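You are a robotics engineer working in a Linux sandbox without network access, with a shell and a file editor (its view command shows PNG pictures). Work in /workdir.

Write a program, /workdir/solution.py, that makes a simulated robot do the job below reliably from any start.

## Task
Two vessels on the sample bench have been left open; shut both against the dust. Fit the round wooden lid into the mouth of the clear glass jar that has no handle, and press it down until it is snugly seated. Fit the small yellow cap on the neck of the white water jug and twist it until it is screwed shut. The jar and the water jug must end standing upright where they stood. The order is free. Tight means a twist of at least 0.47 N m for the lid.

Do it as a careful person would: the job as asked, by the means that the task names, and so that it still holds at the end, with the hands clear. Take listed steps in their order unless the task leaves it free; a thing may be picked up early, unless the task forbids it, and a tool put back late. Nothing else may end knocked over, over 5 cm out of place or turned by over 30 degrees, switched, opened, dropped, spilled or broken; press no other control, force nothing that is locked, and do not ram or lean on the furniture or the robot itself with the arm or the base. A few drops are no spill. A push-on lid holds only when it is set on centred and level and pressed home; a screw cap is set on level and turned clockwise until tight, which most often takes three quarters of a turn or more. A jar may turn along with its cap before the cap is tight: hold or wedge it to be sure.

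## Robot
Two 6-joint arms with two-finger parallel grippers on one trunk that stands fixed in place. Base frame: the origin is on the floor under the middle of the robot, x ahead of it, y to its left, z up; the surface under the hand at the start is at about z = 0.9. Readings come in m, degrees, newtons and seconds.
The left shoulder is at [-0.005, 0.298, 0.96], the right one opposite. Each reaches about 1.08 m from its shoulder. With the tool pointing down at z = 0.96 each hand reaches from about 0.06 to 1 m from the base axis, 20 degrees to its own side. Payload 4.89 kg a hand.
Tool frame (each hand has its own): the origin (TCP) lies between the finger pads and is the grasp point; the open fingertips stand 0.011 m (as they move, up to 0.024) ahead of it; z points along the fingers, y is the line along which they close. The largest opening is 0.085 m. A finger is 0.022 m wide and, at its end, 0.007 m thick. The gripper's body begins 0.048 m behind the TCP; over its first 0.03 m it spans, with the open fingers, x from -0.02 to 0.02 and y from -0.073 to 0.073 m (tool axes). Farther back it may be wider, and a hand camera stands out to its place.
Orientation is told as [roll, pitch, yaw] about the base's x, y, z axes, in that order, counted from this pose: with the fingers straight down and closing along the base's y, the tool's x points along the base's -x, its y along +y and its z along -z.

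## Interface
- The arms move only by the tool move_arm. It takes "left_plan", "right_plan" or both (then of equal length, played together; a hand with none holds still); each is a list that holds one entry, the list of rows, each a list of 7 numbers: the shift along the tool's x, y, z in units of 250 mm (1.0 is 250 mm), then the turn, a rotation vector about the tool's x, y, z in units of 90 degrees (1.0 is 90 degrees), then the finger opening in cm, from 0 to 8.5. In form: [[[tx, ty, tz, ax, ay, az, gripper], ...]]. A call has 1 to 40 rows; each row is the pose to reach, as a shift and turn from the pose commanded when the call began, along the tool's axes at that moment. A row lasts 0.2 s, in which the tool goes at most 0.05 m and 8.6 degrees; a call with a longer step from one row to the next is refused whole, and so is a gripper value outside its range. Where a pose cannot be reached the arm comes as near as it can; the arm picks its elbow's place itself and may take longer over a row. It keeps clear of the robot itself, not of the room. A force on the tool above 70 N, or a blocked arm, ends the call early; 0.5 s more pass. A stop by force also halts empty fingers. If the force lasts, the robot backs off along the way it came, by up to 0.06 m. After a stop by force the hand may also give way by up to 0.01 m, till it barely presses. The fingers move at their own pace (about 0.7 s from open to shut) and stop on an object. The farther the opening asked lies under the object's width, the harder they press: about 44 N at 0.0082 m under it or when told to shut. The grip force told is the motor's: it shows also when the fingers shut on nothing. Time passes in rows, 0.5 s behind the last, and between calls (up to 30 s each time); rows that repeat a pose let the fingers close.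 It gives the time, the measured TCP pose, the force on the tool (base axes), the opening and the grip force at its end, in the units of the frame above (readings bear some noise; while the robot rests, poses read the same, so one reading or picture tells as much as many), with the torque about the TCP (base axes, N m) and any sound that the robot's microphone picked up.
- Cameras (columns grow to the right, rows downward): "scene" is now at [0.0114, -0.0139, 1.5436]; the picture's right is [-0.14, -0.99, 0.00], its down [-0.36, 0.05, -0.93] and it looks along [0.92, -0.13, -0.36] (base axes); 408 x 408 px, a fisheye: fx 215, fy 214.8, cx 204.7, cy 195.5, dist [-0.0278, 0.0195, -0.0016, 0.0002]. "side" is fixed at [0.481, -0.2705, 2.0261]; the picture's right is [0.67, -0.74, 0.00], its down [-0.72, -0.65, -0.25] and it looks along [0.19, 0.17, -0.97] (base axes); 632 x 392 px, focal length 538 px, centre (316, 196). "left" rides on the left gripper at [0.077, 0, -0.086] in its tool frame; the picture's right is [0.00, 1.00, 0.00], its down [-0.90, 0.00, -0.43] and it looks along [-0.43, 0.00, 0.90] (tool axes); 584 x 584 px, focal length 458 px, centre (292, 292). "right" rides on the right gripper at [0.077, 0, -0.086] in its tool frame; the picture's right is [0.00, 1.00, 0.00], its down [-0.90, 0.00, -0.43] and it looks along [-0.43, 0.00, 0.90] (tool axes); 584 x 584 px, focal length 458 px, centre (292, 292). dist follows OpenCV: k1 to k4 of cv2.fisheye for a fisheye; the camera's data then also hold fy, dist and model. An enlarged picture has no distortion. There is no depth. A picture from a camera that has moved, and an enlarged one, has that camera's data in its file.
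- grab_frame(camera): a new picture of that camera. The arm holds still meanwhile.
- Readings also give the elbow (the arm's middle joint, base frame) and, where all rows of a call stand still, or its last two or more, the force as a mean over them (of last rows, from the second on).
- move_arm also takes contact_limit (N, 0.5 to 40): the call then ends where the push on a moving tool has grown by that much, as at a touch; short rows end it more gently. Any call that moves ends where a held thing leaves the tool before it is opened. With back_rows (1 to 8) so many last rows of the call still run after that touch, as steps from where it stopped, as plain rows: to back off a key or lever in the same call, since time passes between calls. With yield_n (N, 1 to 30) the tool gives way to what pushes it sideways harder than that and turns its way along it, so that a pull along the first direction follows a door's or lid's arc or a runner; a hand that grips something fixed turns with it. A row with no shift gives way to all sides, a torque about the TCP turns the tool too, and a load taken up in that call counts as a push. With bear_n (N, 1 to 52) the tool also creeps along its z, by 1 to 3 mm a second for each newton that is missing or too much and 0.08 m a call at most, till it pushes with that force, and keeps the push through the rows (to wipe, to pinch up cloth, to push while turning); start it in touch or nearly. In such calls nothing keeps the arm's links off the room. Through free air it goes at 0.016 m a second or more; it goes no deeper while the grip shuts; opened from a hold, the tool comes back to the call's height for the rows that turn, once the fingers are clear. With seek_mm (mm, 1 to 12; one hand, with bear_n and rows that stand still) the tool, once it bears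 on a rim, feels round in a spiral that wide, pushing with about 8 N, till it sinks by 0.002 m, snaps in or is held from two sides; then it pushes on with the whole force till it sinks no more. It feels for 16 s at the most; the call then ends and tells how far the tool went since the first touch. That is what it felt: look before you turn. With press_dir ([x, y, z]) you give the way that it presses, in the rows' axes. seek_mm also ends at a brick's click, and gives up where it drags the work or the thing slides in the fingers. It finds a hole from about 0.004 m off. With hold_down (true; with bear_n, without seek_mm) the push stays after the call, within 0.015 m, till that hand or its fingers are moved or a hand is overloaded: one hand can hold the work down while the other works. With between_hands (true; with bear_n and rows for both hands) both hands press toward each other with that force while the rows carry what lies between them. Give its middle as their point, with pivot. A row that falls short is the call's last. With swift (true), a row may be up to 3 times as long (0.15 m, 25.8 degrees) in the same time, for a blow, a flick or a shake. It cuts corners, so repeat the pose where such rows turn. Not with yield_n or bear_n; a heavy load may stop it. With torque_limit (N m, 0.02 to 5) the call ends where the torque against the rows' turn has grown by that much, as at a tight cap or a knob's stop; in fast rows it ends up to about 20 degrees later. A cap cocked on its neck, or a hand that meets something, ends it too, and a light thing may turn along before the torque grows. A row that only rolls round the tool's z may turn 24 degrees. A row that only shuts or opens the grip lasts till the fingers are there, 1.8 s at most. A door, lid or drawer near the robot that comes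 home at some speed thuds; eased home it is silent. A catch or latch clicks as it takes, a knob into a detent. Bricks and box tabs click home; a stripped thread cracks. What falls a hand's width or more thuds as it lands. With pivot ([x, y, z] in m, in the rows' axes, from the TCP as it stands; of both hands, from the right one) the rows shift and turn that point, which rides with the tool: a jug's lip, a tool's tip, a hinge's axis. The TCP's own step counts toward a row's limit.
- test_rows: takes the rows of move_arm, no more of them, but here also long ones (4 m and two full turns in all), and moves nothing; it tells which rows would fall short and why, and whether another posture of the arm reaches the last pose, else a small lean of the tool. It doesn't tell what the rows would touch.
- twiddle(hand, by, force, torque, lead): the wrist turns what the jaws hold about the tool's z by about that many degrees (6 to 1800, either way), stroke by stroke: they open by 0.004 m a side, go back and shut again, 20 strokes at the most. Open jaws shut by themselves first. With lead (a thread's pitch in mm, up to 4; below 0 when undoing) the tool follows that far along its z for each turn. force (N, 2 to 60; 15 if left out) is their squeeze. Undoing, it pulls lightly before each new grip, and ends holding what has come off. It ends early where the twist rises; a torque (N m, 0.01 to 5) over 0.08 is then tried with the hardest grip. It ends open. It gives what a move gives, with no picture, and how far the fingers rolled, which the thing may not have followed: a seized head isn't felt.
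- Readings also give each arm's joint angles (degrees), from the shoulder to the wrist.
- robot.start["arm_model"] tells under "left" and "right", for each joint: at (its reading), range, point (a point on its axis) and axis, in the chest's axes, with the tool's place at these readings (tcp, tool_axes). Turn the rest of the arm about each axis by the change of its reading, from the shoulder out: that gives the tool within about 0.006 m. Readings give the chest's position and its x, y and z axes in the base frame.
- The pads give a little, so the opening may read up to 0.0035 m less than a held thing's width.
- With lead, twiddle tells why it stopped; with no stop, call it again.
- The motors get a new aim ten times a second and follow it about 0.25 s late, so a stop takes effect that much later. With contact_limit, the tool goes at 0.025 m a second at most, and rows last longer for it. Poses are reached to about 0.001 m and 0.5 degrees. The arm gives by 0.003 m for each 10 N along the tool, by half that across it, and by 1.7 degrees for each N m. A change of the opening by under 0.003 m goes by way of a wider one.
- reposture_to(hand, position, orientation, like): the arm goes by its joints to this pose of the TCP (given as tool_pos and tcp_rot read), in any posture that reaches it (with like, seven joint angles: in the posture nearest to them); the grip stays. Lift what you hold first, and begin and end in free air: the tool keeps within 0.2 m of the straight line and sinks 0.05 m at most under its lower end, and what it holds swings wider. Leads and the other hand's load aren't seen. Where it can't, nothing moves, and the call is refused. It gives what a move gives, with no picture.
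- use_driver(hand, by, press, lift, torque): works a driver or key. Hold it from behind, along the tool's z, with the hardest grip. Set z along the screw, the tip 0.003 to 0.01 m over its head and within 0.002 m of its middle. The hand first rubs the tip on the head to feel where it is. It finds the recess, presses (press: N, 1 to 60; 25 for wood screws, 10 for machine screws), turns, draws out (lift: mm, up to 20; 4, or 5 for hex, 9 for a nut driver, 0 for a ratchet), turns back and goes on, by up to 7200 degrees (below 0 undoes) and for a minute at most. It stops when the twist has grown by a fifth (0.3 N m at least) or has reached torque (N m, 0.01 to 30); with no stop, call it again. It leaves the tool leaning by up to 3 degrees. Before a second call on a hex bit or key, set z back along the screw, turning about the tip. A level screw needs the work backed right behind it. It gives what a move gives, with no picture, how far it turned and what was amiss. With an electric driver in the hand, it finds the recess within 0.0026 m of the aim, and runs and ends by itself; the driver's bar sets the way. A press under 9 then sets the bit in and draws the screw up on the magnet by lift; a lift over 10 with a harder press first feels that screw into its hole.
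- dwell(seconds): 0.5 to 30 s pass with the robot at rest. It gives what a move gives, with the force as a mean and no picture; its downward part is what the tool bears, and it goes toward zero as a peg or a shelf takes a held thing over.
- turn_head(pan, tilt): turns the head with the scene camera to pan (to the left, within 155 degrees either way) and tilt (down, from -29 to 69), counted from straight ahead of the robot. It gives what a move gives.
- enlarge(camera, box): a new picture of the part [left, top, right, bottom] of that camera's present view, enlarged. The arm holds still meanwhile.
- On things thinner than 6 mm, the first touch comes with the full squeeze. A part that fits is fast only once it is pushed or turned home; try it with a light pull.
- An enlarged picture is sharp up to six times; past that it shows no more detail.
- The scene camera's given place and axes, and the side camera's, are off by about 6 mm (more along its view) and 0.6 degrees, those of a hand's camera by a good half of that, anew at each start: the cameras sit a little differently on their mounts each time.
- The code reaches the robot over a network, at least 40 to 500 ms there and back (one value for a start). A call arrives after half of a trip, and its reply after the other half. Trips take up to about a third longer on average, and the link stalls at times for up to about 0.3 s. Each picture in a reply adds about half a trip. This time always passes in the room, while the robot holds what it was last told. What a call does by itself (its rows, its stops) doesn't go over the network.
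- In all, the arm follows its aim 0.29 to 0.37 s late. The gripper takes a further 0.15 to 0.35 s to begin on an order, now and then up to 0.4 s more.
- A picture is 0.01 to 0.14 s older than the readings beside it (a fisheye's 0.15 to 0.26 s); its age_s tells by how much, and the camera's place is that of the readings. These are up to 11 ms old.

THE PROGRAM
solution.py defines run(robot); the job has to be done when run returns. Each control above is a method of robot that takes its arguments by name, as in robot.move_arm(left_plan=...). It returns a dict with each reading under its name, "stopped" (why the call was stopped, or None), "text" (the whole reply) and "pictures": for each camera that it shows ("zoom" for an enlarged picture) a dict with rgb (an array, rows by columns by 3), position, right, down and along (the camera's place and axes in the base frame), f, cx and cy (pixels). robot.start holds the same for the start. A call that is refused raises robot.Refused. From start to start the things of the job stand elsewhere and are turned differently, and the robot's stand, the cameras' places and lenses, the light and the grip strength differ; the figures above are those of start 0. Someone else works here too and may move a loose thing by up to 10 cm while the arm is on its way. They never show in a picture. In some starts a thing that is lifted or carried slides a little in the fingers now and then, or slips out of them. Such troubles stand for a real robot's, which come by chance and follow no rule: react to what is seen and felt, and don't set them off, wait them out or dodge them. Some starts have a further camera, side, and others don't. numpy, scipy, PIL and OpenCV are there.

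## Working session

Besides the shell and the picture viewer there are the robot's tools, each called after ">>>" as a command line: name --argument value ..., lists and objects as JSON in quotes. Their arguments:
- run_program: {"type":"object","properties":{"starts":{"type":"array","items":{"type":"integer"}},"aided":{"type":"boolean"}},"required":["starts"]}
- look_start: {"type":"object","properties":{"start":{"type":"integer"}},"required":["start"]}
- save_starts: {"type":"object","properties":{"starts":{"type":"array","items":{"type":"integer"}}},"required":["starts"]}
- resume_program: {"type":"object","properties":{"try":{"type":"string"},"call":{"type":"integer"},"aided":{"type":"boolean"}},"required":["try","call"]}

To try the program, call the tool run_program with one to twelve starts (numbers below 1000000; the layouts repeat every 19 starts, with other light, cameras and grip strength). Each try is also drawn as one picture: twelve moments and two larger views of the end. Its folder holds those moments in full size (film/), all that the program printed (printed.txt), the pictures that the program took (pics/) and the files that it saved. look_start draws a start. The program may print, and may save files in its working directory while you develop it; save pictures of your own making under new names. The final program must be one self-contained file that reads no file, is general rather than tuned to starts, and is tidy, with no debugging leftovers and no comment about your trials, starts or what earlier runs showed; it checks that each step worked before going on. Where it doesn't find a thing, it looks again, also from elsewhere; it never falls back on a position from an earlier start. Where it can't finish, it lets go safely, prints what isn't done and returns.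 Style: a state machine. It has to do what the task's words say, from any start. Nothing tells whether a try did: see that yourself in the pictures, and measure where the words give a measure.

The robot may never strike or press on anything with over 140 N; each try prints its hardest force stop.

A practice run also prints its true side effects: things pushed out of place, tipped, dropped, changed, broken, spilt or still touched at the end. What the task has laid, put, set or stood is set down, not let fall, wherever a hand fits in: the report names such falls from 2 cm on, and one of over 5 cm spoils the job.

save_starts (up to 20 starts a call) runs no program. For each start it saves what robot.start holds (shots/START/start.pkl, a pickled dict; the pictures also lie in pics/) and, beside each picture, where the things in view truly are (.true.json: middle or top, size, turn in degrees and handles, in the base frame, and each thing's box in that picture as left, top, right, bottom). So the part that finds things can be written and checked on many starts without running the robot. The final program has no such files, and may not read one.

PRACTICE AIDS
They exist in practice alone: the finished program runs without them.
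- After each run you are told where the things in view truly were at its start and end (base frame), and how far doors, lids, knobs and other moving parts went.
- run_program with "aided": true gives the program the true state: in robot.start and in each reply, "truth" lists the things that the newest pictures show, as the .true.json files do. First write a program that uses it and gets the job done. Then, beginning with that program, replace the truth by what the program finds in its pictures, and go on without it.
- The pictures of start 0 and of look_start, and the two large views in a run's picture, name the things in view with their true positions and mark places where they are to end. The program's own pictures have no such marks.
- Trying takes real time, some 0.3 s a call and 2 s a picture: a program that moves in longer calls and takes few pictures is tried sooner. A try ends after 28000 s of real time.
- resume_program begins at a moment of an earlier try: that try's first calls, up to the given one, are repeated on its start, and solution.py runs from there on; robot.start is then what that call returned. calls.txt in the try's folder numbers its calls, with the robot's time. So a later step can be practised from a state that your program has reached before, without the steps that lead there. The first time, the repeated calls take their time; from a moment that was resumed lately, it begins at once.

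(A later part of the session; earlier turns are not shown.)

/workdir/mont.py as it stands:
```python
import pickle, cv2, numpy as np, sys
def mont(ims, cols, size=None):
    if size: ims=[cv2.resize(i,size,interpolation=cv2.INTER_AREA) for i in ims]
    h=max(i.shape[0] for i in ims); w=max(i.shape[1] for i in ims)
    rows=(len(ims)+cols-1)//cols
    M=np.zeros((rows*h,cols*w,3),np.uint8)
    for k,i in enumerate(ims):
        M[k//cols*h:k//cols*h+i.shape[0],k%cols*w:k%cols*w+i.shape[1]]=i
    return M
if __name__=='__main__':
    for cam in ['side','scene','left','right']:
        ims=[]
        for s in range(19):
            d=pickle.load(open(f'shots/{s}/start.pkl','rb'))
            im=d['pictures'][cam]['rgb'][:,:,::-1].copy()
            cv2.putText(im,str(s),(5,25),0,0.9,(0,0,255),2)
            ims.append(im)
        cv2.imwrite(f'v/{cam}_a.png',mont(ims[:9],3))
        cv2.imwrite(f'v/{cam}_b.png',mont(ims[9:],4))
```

View /workdir/v/side_a.png

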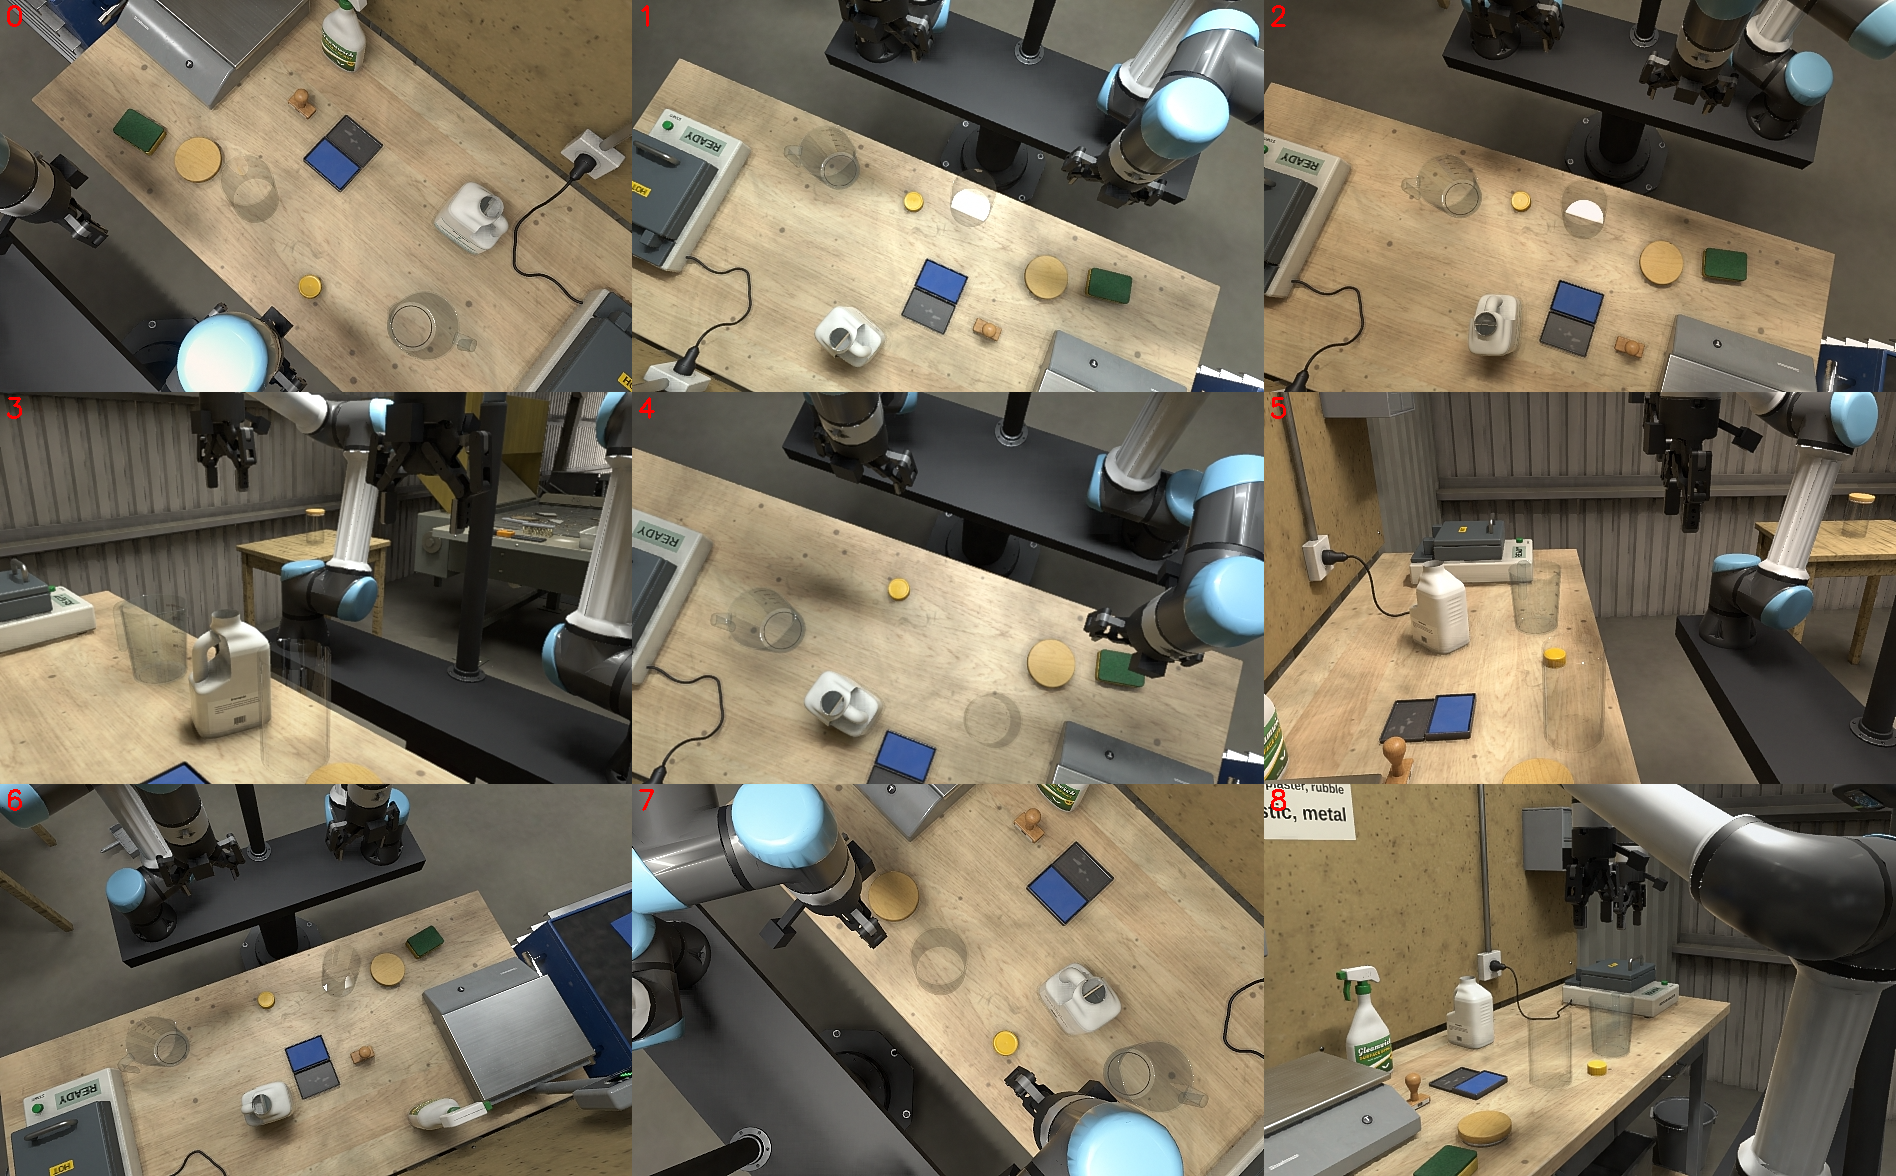

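View /workdir/v/left_a.png

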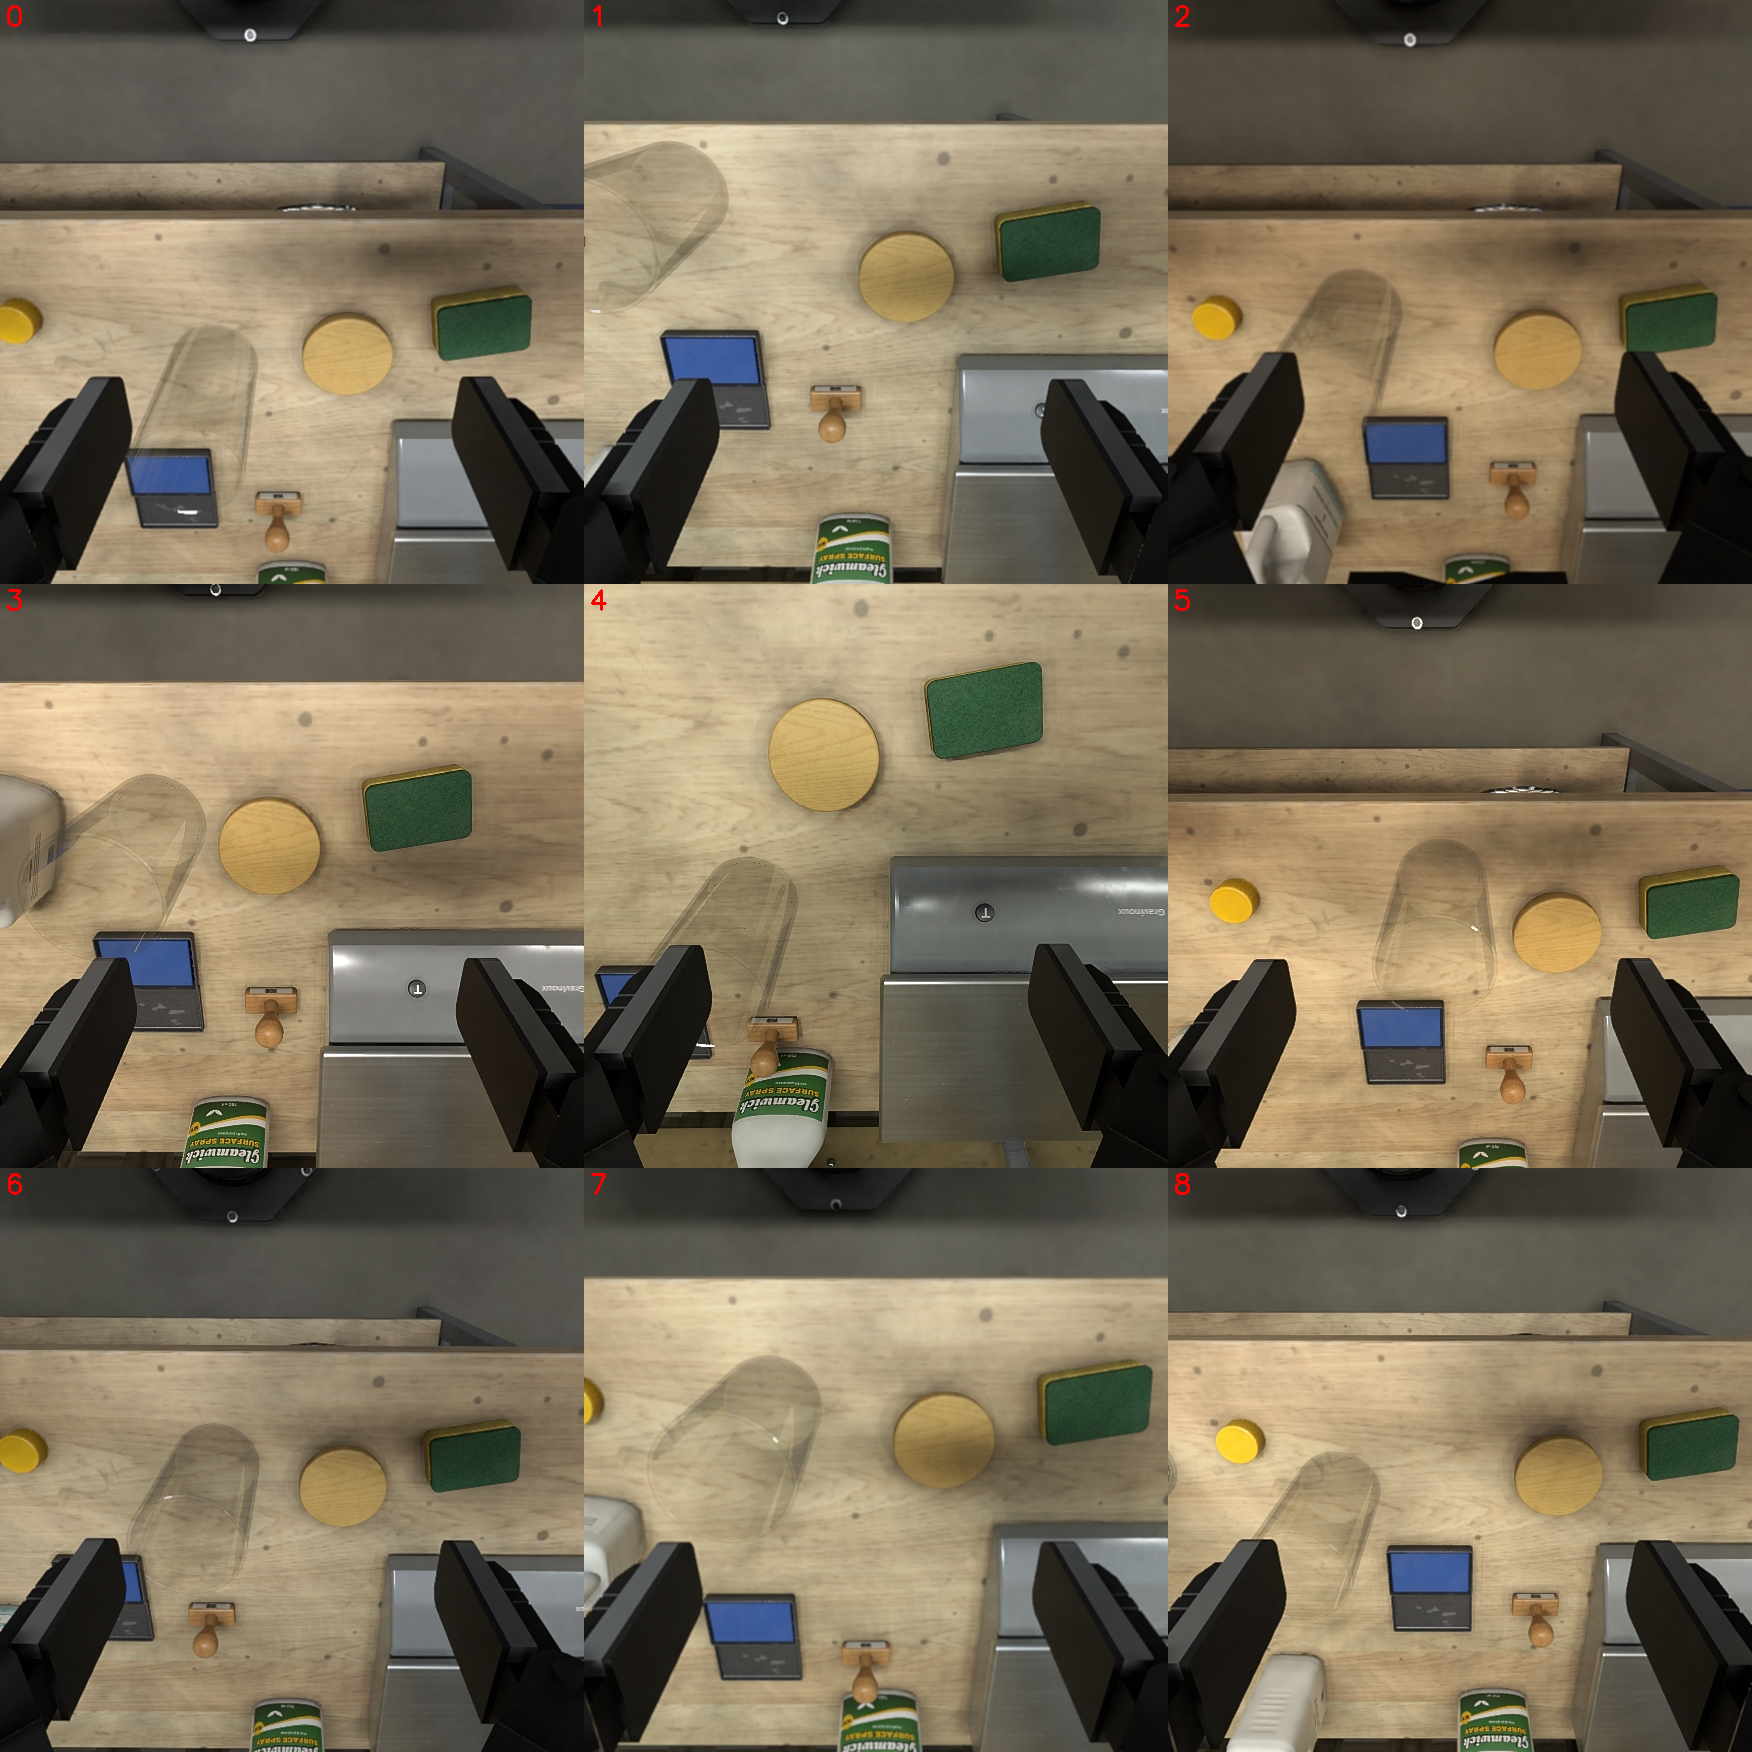

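```bash
cd /workdir; mkdir -p dev; cat > dev/lib0.py <<'E'
import numpy as np, cv2, pickle, time
from scipy.spatial.transform import Rotation as Rot
DOWN = np.diag([-1.0, 1.0, -1.0])
def rpy(r,p,y): return Rot.from_euler('xyz',[r,p,y],degrees=True).as_matrix() @ DOWN
class Bot:
    def __init__(s, robot):
        s.r=robot; s.last=robot.start; s.grip={'left':8.5,'right':8.5}; s.n=0
    def pose(s,h):
        return np.array(s.last[h+'_tool_pos']), rpy(*s.last[h+'_tcp_rot'])
    def rows(s,h,p,R,g,n=None,step=0.045,turn=8.0):
        p0,R0=s.pose(h)
        d=R0.T@(np.array(p)-p0); w=Rot.from_matrix(R0.T@R).as_rotvec()
        need=max(1,int(np.ceil(max(np.linalg.norm(d)/step,np.degrees(np.linalg.norm(w))/turn))))
        if n is None: return need
        return [[*map(float,d*k/n/0.25),*map(float,w*k/n/(np.pi/2)),float(g)] for k in range(1,n+1)]
    def go(s,left=None,right=None,step=0.045,turn=8.0,extra=0,show=False,**kw):
        T={h:t for h,t in (('left',left),('right',right)) if t is not None}
        for h,t in T.items():
            if len(t)>2: s.grip[h]=t[2]
        n=max(s.rows(h,t[0],t[1],0,None,step,turn) for h,t in T.items())
        n=min(n,40-extra)
        a={}
        for h,t in T.items():
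            r=s.rows(h,t[0],t[1],s.grip[h],n); a[h+'_plan']=[r+[r[-1]]*extra]
        s.last=s.r.move_arm(**a,**kw)
        if show or s.last['stopped']: print(s.last['text'])
        return s.last
    def save(s,name,pic):
        pickle.dump(pic,open(name+'.pkl','wb'))
    def truth(s,name,size=None):
        return [t for t in s.r.start['truth'] if t['name']==name and (size is None or abs(t['size'][0]-size)<0.01)][0]
E
cat > dev/e1.py <<'E'
def run(robot):
    b=Bot(robot)
    print(robot.start['truth'])
    print([m for m in dir(robot) if not m.startswith('_')])
    t=time.time()
    r=b.go(left=([0.40,0.16,1.05],rpy(0,-35,0)),right=([0.80,-0.35,1.22],rpy(0,0,0)),show=True)
    print(time.time()-t, list(r['pictures']), r.keys())
    for c in ('left','right'):
        r=robot.grab_frame(camera=c); print(r['text'], list(r['pictures']))
    r=b.go(left=([0.42,0.16,0.97],rpy(0,-50,0)),right=([0.72,-0.35,1.16],rpy(0,-40,0)),show=True)
    for c in ('left','right'):
        r=robot.grab_frame(camera=c)
    r=robot.enlarge(camera='left',box=[150,150,434,434]); print(r['text'],{k:(v if k!='rgb' else v.shape) for k,v in r['pictures']['zoom'].items()})
    r=robot.enlarge(camera='right',box=[150,150,434,434])
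    r=robot.turn_head(pan=0,tilt=45); print(r['text'], list(r['pictures']))
    r=robot.enlarge(camera='scene',box=[104,104,304,304]); print(r['text'],{k:(v if k!='rgb' else v.shape) for k,v in r['pictures']['zoom'].items()})
E
cat dev/lib0.py dev/e1.py > solution.py
```

```text
(no output)
```

>>> run_program --starts '[0]' --aided true

```text
start 0: the program ran to its end; ended at 7 s after 10 calls; force stops 0; side effects: none; picture: runs/002_start0/film.png
truly, at the start (base frame, m): sample jar middle [0.599, 0.01, 0.982], turned 109.0 degrees; deionised water jug middle [0.853, -0.358, 0.999], turned -86.0 degrees; lid middle [0.54, -0.2, 0.911], turned 90.0 degrees; lid middle [0.58, 0.16, 0.913], turned 90.0 degrees; measuring jug middle [0.624, -0.42, 0.972], turned -70.0 degrees; sponge middle [0.54, 0.3, 0.916]
truly, at the end (base frame, m): sample jar middle [0.599, 0.01, 0.982], turned 109.0 degrees; deionised water jug middle [0.853, -0.358, 0.999], turned -86.0 degrees; lid middle [0.58, 0.16, 0.913], turned 90.0 degrees; sponge middle [0.54, 0.3, 0.916]; measuring jug middle [0.624, -0.42, 0.972], turned -70.0 degrees; left sample bench drawer middle [0.628, 0.129, 0.778], slid to 0.0 (shut 0.0, open 0.415); analyser cord middle [0.917, -0.488, 0.944]; sample scale tare button middle [0.716, 0.31, 0.964], slid to -0.0 (shut 0.0, open 0.002); lid middle [0.54, -0.2, 0.911], turned 90.0 degrees; analyser plug middle [1.039, -0.44, 1.06], turned 90.0 degrees; ink pad middle [0.804, -0.06, 0.908], turned -90.0 degrees; rubber stamp middle [0.824, 0.08, 0.939], turned -90.0 degrees; analyser hood middle [0.758, -0.74, 1.019], turned to -0.0 degrees (shut 0.0, open 95.0); right sample bench drawer middle [0.628, -0.529, 0.778],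 slid to 0.0 (shut 0.0, open 0.415); moisture analyser middle [0.75, -0.74, 0.942], turned 90.0 degrees
truly, parts that move: left sample bench drawer slides from 0 (shut) to 415 (open) mm: 0 at the start, 0 to 0 on the way, 0 at the end; sample scale tare button slides from 0 (shut) to 2 (open) mm: -0 at the start, -0 to -0 on the way, -0 at the end; analyser hood turns from 0 (shut) to 95 (open) degrees: -0 at the start, -0 to -0 on the way, -0 at the end; right sample bench drawer slides from 0 (shut) to 415 (open) mm: 0 at the start, 0 to 0 on the way, 0 at the end
t_torque', 'right_width', 'right_grip_force', 'right_joint angles', 'right_elbow', "left joints allow a turn about the tool's z of", "right joints allow a turn about the tool's z of", 'chest position', 'chest axes', 'head pan, tilt', 'truth', 'pictures'])
taken ['left']
taken ['right']
clock: 4.9
left_tool_pos: [0.421, 0.1594, 0.97]
left_tcp_rot: [0.2, -50.1, -0.2]
left_contact_force: [-0.6, 0.2, -0.1]
left_ft_torque: [0.02, 0.03, 0.01]
left_width: 0.0855
left_grip_force: 0.0
left_joint angles: [30.8, 0.6, 0.0, 147.0, 193.4, 113.2, 20.8]
left_elbow: [0.0598, 0.413, 1.3833]
right_tool_pos: [0.7179, -0.3509, 1.1625]
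right_tcp_rot: [0.0, -40.2, 0.1]
right_contact_force: [-0.3, 0.6, -0.8]
right_ft_torque: [0.02, 0.01, 0.01]
right_width: 0.0855
right_grip_force: 0.1
right_joint angles: [-7.5, 4.5, 0.0, 100.4, 144.7, 85.2, -5.8]
right_elbow: [0.0966, -0.4167, 1.3847]
left joints allow a turn about the tool's z of: [190.0, -150.0]
right joints allow a turn about the tool's z of: [180.0, -170.0]
chest position: [-0.0, -0.0001, 0.9601]
chest axes: [[1.0, -0.0002, -0.0001], [0.0002, 1.0, 0.0001], [0.0001, -0.0001, 1.0]]
head pan, tilt: [-8.2, 21.3]
2.06 times; it has an f, cx and cy of its own {'position': array([0.306 , 0.1586, 0.966 ]), 'right': array([-2.0e-04,  1.0e+00,  3.3e-03]), 'down': array([ 0.2492, -0.0031,  0.9684]), 'along': array([ 0.9684,  0.001 , -0.2492]), 'f': 940.9, 'cx': 292.0, 'cy': 292.0, 'age_s': 0.033, 'rgb': (584, 584, 3)}
clock: 6.7
left_tool_pos: [0.4209, 0.1595, 0.97]
left_tcp_rot: [0.3, -50.1, -0.2]
left_contact_force: [0.8, 0.0, -0.4]
left_ft_torque: [-0.01, 0.03, 0.0]
left_width: 0.0855
left_grip_force: 0.2
left_joint angles: [30.9, 0.7, 0.0, 147.0, 193.3, 113.3, 20.9]
left_elbow: [0.0609, 0.4128, 1.3859]
right_tool_pos: [0.718, -0.3508, 1.1626]
right_tcp_rot: [0.0, -40.0, 0.1]
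right_contact_force: [-0.2, -0.3, 0.3]
right_ft_torque: [0.05, -0.02, 0.02]
right_width: 0.0855
right_grip_force: 0.1
right_joint angles: [-7.5, 4.5, 0.0, 100.3, 144.5, 85.1, -5.9]
right_elbow: [0.0966, -0.4167, 1.3847]
chest position: [-0.0, -0.0, 0.9601]
chest axes: [[1.0, 0.0, 0.0], [0.0, 1.0, 0.0], [0.0, 0.0, 1.0]]
head pan, tilt: [-0.1, 45.0] []
1.69 times; it has an f, cx and cy of its own {'position': array([-5.0000e-04, -1.0000e-04,  1.5049e+00]), 'right': array([-0.0017, -1.    ,  0.    ]), 'down': array([-0.707 ,  0.0012, -0.7073]), 'along': array([ 0.7073, -0.0012, -0.707 ]), 'f': 362.8, 'cx': 205.6, 'cy': 183.3, 'age_s': 0.192, 'rgb': (408, 408, 3)}
```

```bash
cd /workdir; ls -R runs/002_start0 | head -60; head -c 5000 runs/002_start0/printed.txt; cat runs/002_start0/calls.txt | cut -c1-200
```

```text
runs/002_start0:
calls.txt
film
film.png
pics
printed.txt
solution.py

runs/002_start0/film:
00_0s.png
01_0s.png
02_0s.png
03_5s.png
04_5s.png
05_5s.png
06_5s.png
07_5s.png
08_5s.png
09_7s.png
10_7s.png
11_7s.png

runs/002_start0/pics:
000_left.json
000_left.png
000_right.json
000_right.png
000_scene.json
000_scene.png
000_side.json
000_side.png
002_left.json
002_left.png
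003_right.json
003_right.png
005_left.json
005_left.png
006_right.json
006_right.png
008_zoom.json
008_zoom.png
009_zoom.json
009_zoom.png
011_zoom.json
011_zoom.png
[{'name': 'sample jar', 'centre': [0.599, 0.01, 0.982], 'size': [0.1, 0.1, 0.164], 'yaw': 109.0, 'tilt': 0, 'foot_top_z': [0.9, 1.064]}, {'name': 'deionised water jug', 'centre': [0.853, -0.358, 0.999], 'size': [0.12, 0.085, 0.198], 'yaw': -86.0, 'tilt': 0, 'foot_top_z': [0.9, 1.098], 'handles': [[0.856, -0.402, 1.016]]}, {'name': 'lid', 'centre': [0.54, -0.2, 0.911], 'size': [0.048, 0.048, 0.022], 'yaw': 90.0, 'tilt': 0, 'foot_top_z': [0.9, 0.922]}, {'name': 'lid', 'centre': [0.58, 0.16, 0.913], 'size': [0.1, 0.1, 0.025], 'yaw': 90.0, 'tilt': 0, 'foot_top_z': [0.9, 0.925]}, {'name': 'measuring jug', 'centre': [0.624, -0.42, 0.972], 'size': [0.173, 0.12, 0.145], 'yaw': -70.0, 'tilt': 0, 'foot_top_z': [0.9, 1.045], 'handles': [[0.651, -0.495, 0.98]]}, {'name': 'sponge', 'centre': [0.54, 0.3, 0.916], 'corners': [[0.503, 0.339, 0.903], [0.518, 0.251, 0.917], [0.577, 0.261, 0.903], [0.562, 0.349, 0.903]], 'top_z': 0.932}]
['Refused', 'start']
clock: 2.9
left_tool_pos: [0.3999, 0.1614, 1.0507]
left_tcp_rot: [-0.1, -34.8, 0.2]
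left_contact_force: [-0.6, 0.8, -0.7]
left_ft_torque: [0.02, -0.05, 0.0]
left_width: 0.0855
left_grip_force: 0.1
left_joint angles: [27.9, -19.5, 0.0, 134.2, 146.2, 105.5, 23.7]
left_elbow: [-0.069, 0.4799, 1.361]
right_tool_pos: [0.7995, -0.349, 1.2185]
right_tcp_rot: [0.0, 0.0, 0.0]
right_contact_force: [1.2, 0.0, 0.3]
right_ft_torque: [0.0, -0.02, 0.04]
right_width: 0.0855
right_grip_force: 0.1
right_joint angles: [-4.9, 42.2, 0.0, 19.4, 61.7, 90.0, -4.9]
right_elbow: [0.346, -0.4362, 1.2733]
left joints allow a turn about the tool's z of: [190.0, -150.0]
right joints allow a turn about the tool's z of: [180.0, -170.0]
chest position: [-0.0001, -0.0, 0.9601]
chest axes: [[1.0, 0.0001, 0.0001], [-0.0001, 1.0, 0.0], [-0.0001, 0.0, 1.0]]
head pan, tilt: [-8.2, 21.3]
3.479738473892212 [] dict_keys(['stopped', 'text', 'clock', 'left_tool_pos', 'left_tcp_rot', 'left_contact_force', 'left_ft_torque', 'left_width', 'left_grip_force', 'left_joint angles', 'left_elbow', 'right_tool_pos', 'right_tcp_rot', 'right_contact_force', 'right_ft_torque', 'right_width', 'right_grip_force', 'right_joint angles', 'right_elbow', "left joints allow a turn about the tool's z of", "right joints allow a turn about the tool's z of", 'chest position', 'chest axes', 'head pan, tilt', 'truth', 'pictures'])
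taken ['left']
taken ['right']
clock: 4.9
left_tool_pos: [0.421, 0.1594, 0.97]
left_tcp_rot: [0.2, -50.1, -0.2]
left_contact_force: [-0.6, 0.2, -0.1]
left_ft_torque: [0.02, 0.03, 0.01]
left_width: 0.0855
left_grip_force: 0.0
left_joint angles: [30.8, 0.6, 0.0, 147.0, 193.4, 113.2, 20.8]
left_elbow: [0.0598, 0.413, 1.3833]
right_tool_pos: [0.7179, -0.3509, 1.1625]
right_tcp_rot: [0.0, -40.2, 0.1]
right_contact_force: [-0.3, 0.6, -0.8]
right_ft_torque: [0.02, 0.01, 0.01]
right_width: 0.0855
right_grip_force: 0.1
right_joint angles: [-7.5, 4.5, 0.0, 100.4, 144.7, 85.2, -5.8]
right_elbow: [0.0966, -0.4167, 1.3847]
left joints allow a turn about the tool's z of: [190.0, -150.0]
right joints allow a turn about the tool's z of: [180.0, -170.0]
chest position: [-0.0, -0.0001, 0.9601]
chest axes: [[1.0, -0.0002, -0.0001], [0.0002, 1.0, 0.0001], [0.0001, -0.0001, 1.0]]
head pan, tilt: [-8.2, 21.3]
2.06 times; it has an f, cx and cy of its own {'position': array([0.306 , 0.1586, 0.966 ]), 'right': array([-2.0e-04,  1.0e+00,  3.3e-03]), 'down': array([ 0.2492, -0.0031,  0.9684]), 'along': array([ 0.9684,  0.001 , -0.2492]), 'f': 940.9, 'cx': 292.0, 'cy': 292.0, 'age_s': 0.033, 'rgb': (584, 584, 3)}
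clock: 6.7
left_tool_pos: [0.4209, 0.1595, 0.97]
left_tcp_rot: [0.3, -50.1, -0.2]
left_contact_force: [0.8, 0.0, -0.4]
left_ft_torque: [-0.01, 0.03, 0.0]
left_width: 0.0855
left_grip_force: 0.2
left_joint angles: [30.9, 0.7, 0.0, 147.0, 193.3, 113.3, 20.9]
left_elbow: [0.0609, 0.4128, 1.3859]
right_tool_pos: [0.718, -0.3508, 1.1626]
right_tcp_rot: [0.0, -40.0, 0.1]
right_contact_force: [-0.2, -0.3, 0.3]
right_ft_torque: [0.05, -0.02, 0.02]
right_width: 0.0855
right_grip_force: 0.1
right_joint angles: [-7.5, 4.5, 0.0, 100.3, 144.5, 85.1, -5.9]
right_elbow: [0.0966, -0.4167, 1.3847]
chest position: [-0.0, -0.0, 0.9601]
chest axes: [[1.0, 0.0, 0.0], [0.0, 1.0, 0.0], [0.0, 0.0, 1.0]]
head pan, tilt: [-0.1, 45.0] []
1.69 times; it has an f, cx and cy of its own {'position': array([-5.0000e-04, -1.0000e-04,  1.5049e+00]), 'right': array([-0.0017, -1.    ,  0.    ]), 'down': array([-0.707 ,  0.0012, -0.7073]), 'along': array([ 0.7073, -0.0012, -0.707 ]), 'f': 362.8, 'cx': 205.6, 'cy': 183.3, 'age_s': 0.192, 'rgb': (408, 408, 3)}
1 2.9 s move_arm
2 3.0 s grab_frame
3 3.1 s grab_frame
4 4.9 s move_arm
5 5.0 s grab_frame
6 5.1 s grab_frame
7 5.2 s enlarge
8 5.3 s enlarge
9 6.7 s turn_head
10 6.8 s enlarge
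```

```bash
cd /workdir; cat > m.py <<'E'
import sys,cv2
from mont import mont
out=sys.argv[1]; cols=int(sys.argv[2]); fs=sys.argv[3:]
ims=[]
for f in fs:
    im=cv2.imread(f); cv2.putText(im,f.split('/')[-1][:-4],(3,16),0,0.55,(0,0,255),2); ims.append(im)
cv2.imwrite(out,mont(ims,cols))
E
p=runs/002_start0/pics; python3 m.py v/a.png 3 $p/002_left.png $p/003_right.png $p/006_right.png $p/008_zoom.png $p/009_zoom.png $p/011_zoom.png
```

```text
(no output)
```

View /workdir/v/a.png

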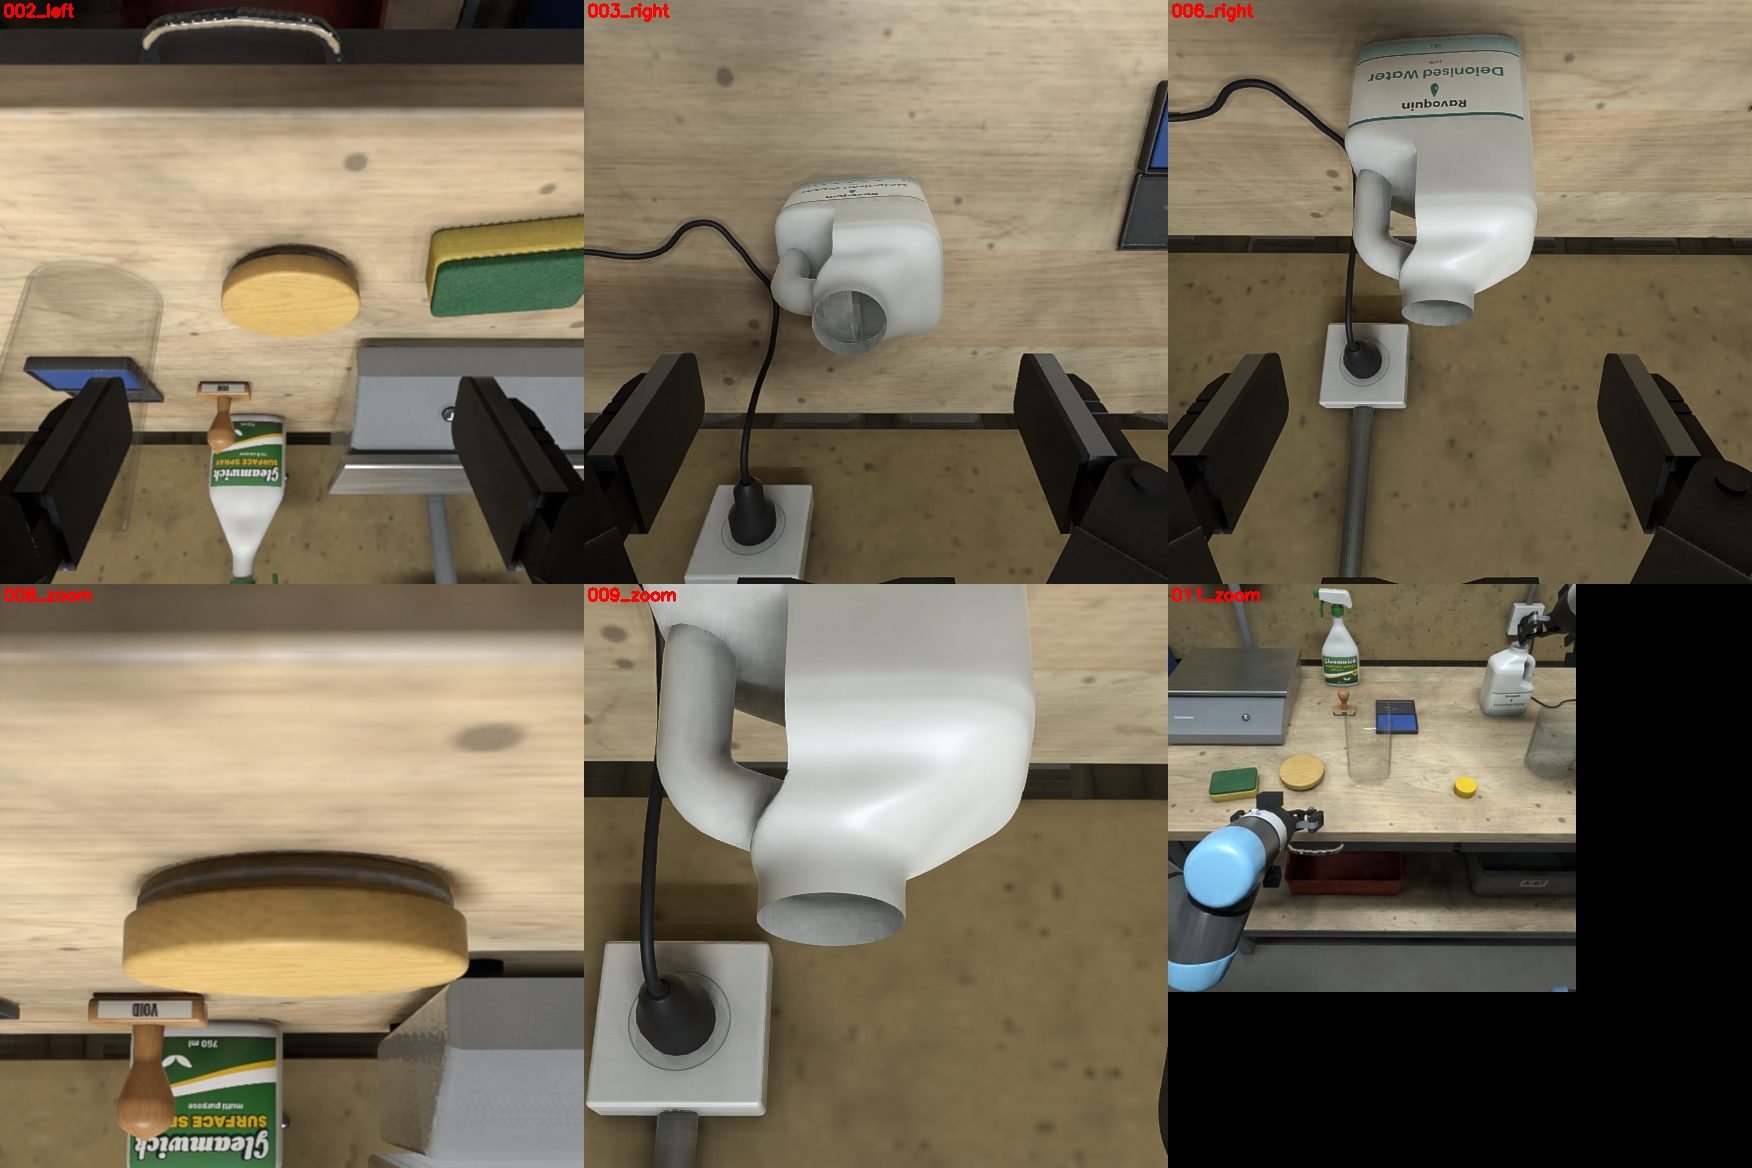

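```bash
cd /workdir; cat >> dev/lib0.py <<'E'
def brief(r,tag=''):
    print(tag,'t',r['clock'],'stop',r['stopped'])
    for h in ('left','right'):
        print('   ',h[0],r[h+'_tool_pos'],r[h+'_tcp_rot'],'F',r[h+'_contact_force'],'T',r[h+'_ft_torque'],'w',r[h+'_width'],r[h+'_grip_force'])
    known=('clock','left','right','chest','head')
    ex=[l for l in r['text'].split('\n') if not l.startswith(known)]
    if ex: print('    >>',ex)
def tip(w): return 0.011-0.0431+np.sqrt(0.05715**2-(w/2-0.005)**2)
def pair(c,z,ang,t,w,gap):
    out={}
    for h,a in (('left',ang),('right',ang+180)):
        u=np.array([np.cos(np.radians(a)),np.sin(np.radians(a)),0])
        R=rpy(0,-t,a+180)
        corner=np.array([c[0],c[1],z])+u*(np.sqrt(0.05**2-w*w/4)+gap)
        out[h]=(corner-R@np.array([-0.011,0,tip(w)]),R,w*100)
    return out
def tr(robot,cam='side'):
    r=robot.grab_frame(camera=cam)
    for t in r['truth']:
        if t['name'] in ('lid','sample jar','deionised water jug'): print('      truth',t['name'],t['centre'],t['yaw'],t['tilt'],t['foot_top_z'])
    return r
E
cat > dev/e2.py <<'E'
def run(robot):
    b=Bot(robot)
    lid=np.array(b.truth('lid',0.1)['centre']); jar=np.array(b.truth('sample jar')['centre'])
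    for w in (8.5,7,5,3,0):
        b.go(right=([0.66,-0.15,1.1 if w==8.5 else 0.95],rpy(0,0,0),w),extra=4)
        b.go(right=([0.66,-0.15,0.93],rpy(0,0,0),w),extra=1)
        r=b.go(right=([0.66,-0.15,0.90],rpy(0,0,0),w),step=0.001,contact_limit=3); brief(r,'touch %s'%w)
    b.go(right=([0.66,-0.15,1.25],rpy(0,0,0),5))
    T=25;W=0.05;A=100
    r=b.go(**pair(lid,1.2,A,T,W,0.1)); brief(r,'above')
    r=b.go(**pair(lid,1.2,A,T,W,0.0)); brief(r,'above close')
    tr(robot)
    robot.turn_head(pan=15,tilt=35)
    robot.enlarge(camera='scene',box=[104,104,304,304])
    r=b.go(**pair(lid,1.2,A,15,W,0.0)); brief(r,'above close 15')
    robot.enlarge(camera='scene',box=[104,104,304,304])
    r=b.go(**pair(lid,1.2,A,8,W,0.0)); brief(r,'above close 8')
    robot.enlarge(camera='scene',box=[104,104,304,304])
    robot.grab_frame(camera='left')
E
cat dev/lib0.py dev/e2.py > solution.py
```

```text
(no output)
```

>>> run_program --starts '[2]' --aided true

```text
start 2: the program ran to its end; ended at 45 s after 26 calls; force stops 0; side effects: none; picture: runs/003_start2/film.png
truly, at the start (base frame, m): sample jar middle [0.533, 0.007, 0.982], turned 80.0 degrees; deionised water jug middle [0.821, -0.095, 0.999], turned -164.0 degrees; measuring jug middle [0.58, -0.308, 0.972], turned -70.0 degrees; lid middle [0.58, 0.21, 0.913], turned 90.0 degrees; lid middle [0.54, -0.15, 0.911], turned 90.0 degrees
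truly, at the end (base frame, m): sample jar middle [0.533, 0.007, 0.982], turned 80.0 degrees; deionised water jug middle [0.821, -0.095, 0.999], turned -164.0 degrees; sample scale tare button middle [0.716, 0.36, 0.964], slid to -0.0 (shut 0.0, open 0.002); lid middle [0.58, 0.21, 0.913], turned 90.0 degrees; sponge middle [0.54, 0.35, 0.916]; rubber stamp middle [0.78, 0.192, 0.939], turned -90.0 degrees; ink pad middle [0.76, 0.052, 0.908], turned -90.0 degrees; spray bottle trigger middle [0.98, 0.187, 1.125], turned to -0.0 degrees (shut 0.0, open 20.0); sample scale middle [0.86, 0.42, 1.11], turned -90.0 degrees; lid middle [0.54, -0.15, 0.911], turned 90.0 degrees; left sample bench drawer middle [0.628, 0.179, 0.778], slid to 0.0 (shut 0.0, open 0.415)
truly, parts that move: right sample bench drawer slides from 0 (shut) to 415 (open) mm: 0 at the start, 0 to 0 on the way, 0 at the end; left sample bench drawer slides from 0 (shut) to 415 (open) mm: 0 at the start, 0 to 0 on the way, 0 at the end; sample scale tare button slides from 0 (shut) to 2 (open) mm: -0 at the start, -0 to -0 on the way, -0 at the end; spray bottle trigger turns from 0 (shut) to 20 (open) degrees: -0 at the start, -0 to -0 on the way, -0 at the end
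es: [25.7, -8.4, 0.0, 78.7, 70.3, 90.0, 25.7]
left_elbow: [0.0006, 0.4419, 1.3805]
right_tool_pos: [0.6594, -0.1492, 0.924]
right_tcp_rot: [0.1, -0.1, 0.0]
right_contact_force: [-0.8, 0.4, 0.8]
right_ft_torque: [0.02, 0.02, -0.03]
right_width: 0.0001
right_grip_force: 19.6
right_joint angles: [12.5, 26.9, 0.0, 89.4, 116.4, 89.9, 12.6]
right_elbow: [0.2456, -0.3683, 1.3374]
right joints allow a turn about the tool's z of: [160.0, -180.0]
chest position: [-0.0, -0.0, 0.96]
chest axes: [[1.0, 0.0, 0.0], [0.0, 1.0, 0.0], [0.0, 0.0, 1.0]]
head pan, tilt: [8.6, 38.7]
stopped in row 9 (right hand): the force on the tool changed by as much as was asked; the commanded pose now lies on the row's line, as far along as the tool got
touch 0 t 33.7 stop stopped in row 9 (right hand): the force on the tool changed by as much as was asked; the commanded pose now lies on the row's line, as far along as the tool got
    l [0.3681, 0.1225, 1.271] [0.0, 0.0, 0.0] F [0.4, -0.7, 0.4] T [-0.01, 0.0, -0.01] w 0.0851 0.1
    r [0.6594, -0.1492, 0.924] [0.1, -0.1, 0.0] F [-0.8, 0.4, 0.8] T [0.02, 0.02, -0.03] w 0.0001 19.6
    >> ["stopped in row 9 (right hand): the force on the tool changed by as much as was asked; the commanded pose now lies on the row's line, as far along as the tool got"]
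above t 39.3 stop None
    l [0.5518, 0.3704, 1.215] [0.1, -25.1, -79.9] F [0.4, -0.4, 0.1] T [0.01, 0.01, 0.01] w 0.0503 0.0
    r [0.6093, 0.0513, 1.2159] [0.2, -24.7, 100.1] F [-1.0, -0.4, 0.2] T [0.0, -0.02, 0.01] w 0.0505 0.1
above close t 40.7 stop None
    l [0.5686, 0.2704, 1.2133] [0.0, -25.0, -80.2] F [-0.3, 0.3, -0.3] T [-0.05, 0.0, 0.02] w 0.0503 0.1
    r [0.5912, 0.1487, 1.2148] [0.3, -25.2, 100.0] F [-0.6, 0.5, -1.0] T [-0.02, 0.0, 0.03] w 0.0505 0.0
      truth sample jar [0.533, 0.007, 0.982] 80.0 0 [0.9, 1.064]
      truth deionised water jug [0.821, -0.095, 0.999] -164.0 0 [0.9, 1.098]
      truth lid [0.58, 0.21, 0.913] 90.0 0 [0.9, 0.925]
      truth lid [0.54, -0.15, 0.911] 90.0 0 [0.9, 0.922]
above close 15 t 43.5 stop None
    l [0.5693, 0.2692, 1.2185] [-0.1, -15.0, -79.9] F [0.5, -0.4, 0.2] T [-0.03, -0.01, 0.02] w 0.0503 0.2
    r [0.5906, 0.1512, 1.2173] [-0.1, -15.1, 99.6] F [0.3, 0.2, -0.3] T [-0.03, -0.02, -0.03] w 0.0505 0.1
above close 8 t 44.6 stop None
    l [0.5711, 0.2665, 1.2204] [0.0, -7.9, -79.8] F [-0.8, 0.4, 0.7] T [-0.02, 0.0, -0.06] w 0.0503 0.0
    r [0.5898, 0.1541, 1.221] [-0.4, -8.0, 100.1] F [-0.8, 0.3, -0.3] T [-0.02, -0.03, 0.01] w 0.0508 0.0
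```

```bash
cd /workdir; grep -A2 '^touch' runs/003_start2/printed.txt | cut -c1-150 | grep -v '^    l'; p=runs/003_start2/pics; ls $p | grep png; python3 m.py v/a.png 3 $p/*zoom.png $p/02*_side.png $p/02*_left.png
```

```text
touch 8.5 t 10.3 stop stopped in row 23 (right hand): the force on the tool changed by as much as was asked; the commanded pose now lies on the row's 
    r [0.66, -0.1496, 0.9108] [0.1, 0.0, 0.0] F [-0.1, -0.1, -0.6] T [0.01, 0.0, 0.0] w 0.085 0.4
--
touch 7 t 17.2 stop stopped in row 18 (right hand): the force on the tool changed by as much as was asked; the commanded pose now lies on the row's li
    r [0.6596, -0.1496, 0.9161] [0.1, 0.1, 0.0] F [-0.7, 0.6, 0.9] T [-0.03, -0.02, 0.02] w 0.0707 0.0
--
touch 5 t 23.0 stop stopped in row 12 (right hand): the force on the tool changed by as much as was asked; the commanded pose now lies on the row's li
    r [0.6602, -0.1498, 0.921] [0.1, -0.3, 0.0] F [0.1, 0.9, 0.3] T [0.01, 0.01, 0.03] w 0.0502 0.0
--
touch 3 t 28.6 stop stopped in row 11 (right hand): the force on the tool changed by as much as was asked; the commanded pose now lies on the row's li
    r [0.6599, -0.1503, 0.9236] [0.0, 0.2, 0.0] F [1.2, 0.7, 0.6] T [-0.04, 0.03, -0.02] w 0.03 0.0
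--
touch 0 t 33.7 stop stopped in row 9 (right hand): the force on the tool changed by as much as was asked; the commanded pose now lies on the row's lin
    r [0.6594, -0.1492, 0.924] [0.1, -0.1, 0.0] F [-0.8, 0.4, 0.8] T [0.02, 0.02, -0.03] w 0.0001 19.6
000_left.png
000_right.png
000_scene.png
000_side.png
025_side.png
027_zoom.png
029_zoom.png
032_zoom.png
033_left.png[ WARN:0@0.029] global loadsave.cpp:275 findDecoder imread_('runs/003_start2/pics/02*_left.png'): can't open/read file: check file path/integrity
Traceback (most recent call last):
  File "/workdir/m.py", line 7, in <module>
    cv2.imwrite(out,mont(ims,cols))
                    ~~~~^^^^^^^^^^
  File "/workdir/mont.py", line 4, in mont
    h=max(i.shape[0] for i in ims); w=max(i.shape[1] for i in ims)
  File "/workdir/mont.py", line 4, in <genexpr>
    h=max(i.shape[0] for i in ims); w=max(i.shape[1] for i in ims)
          ^^^^^^^
AttributeError: 'NoneType' object has no attribute 'shape'
```

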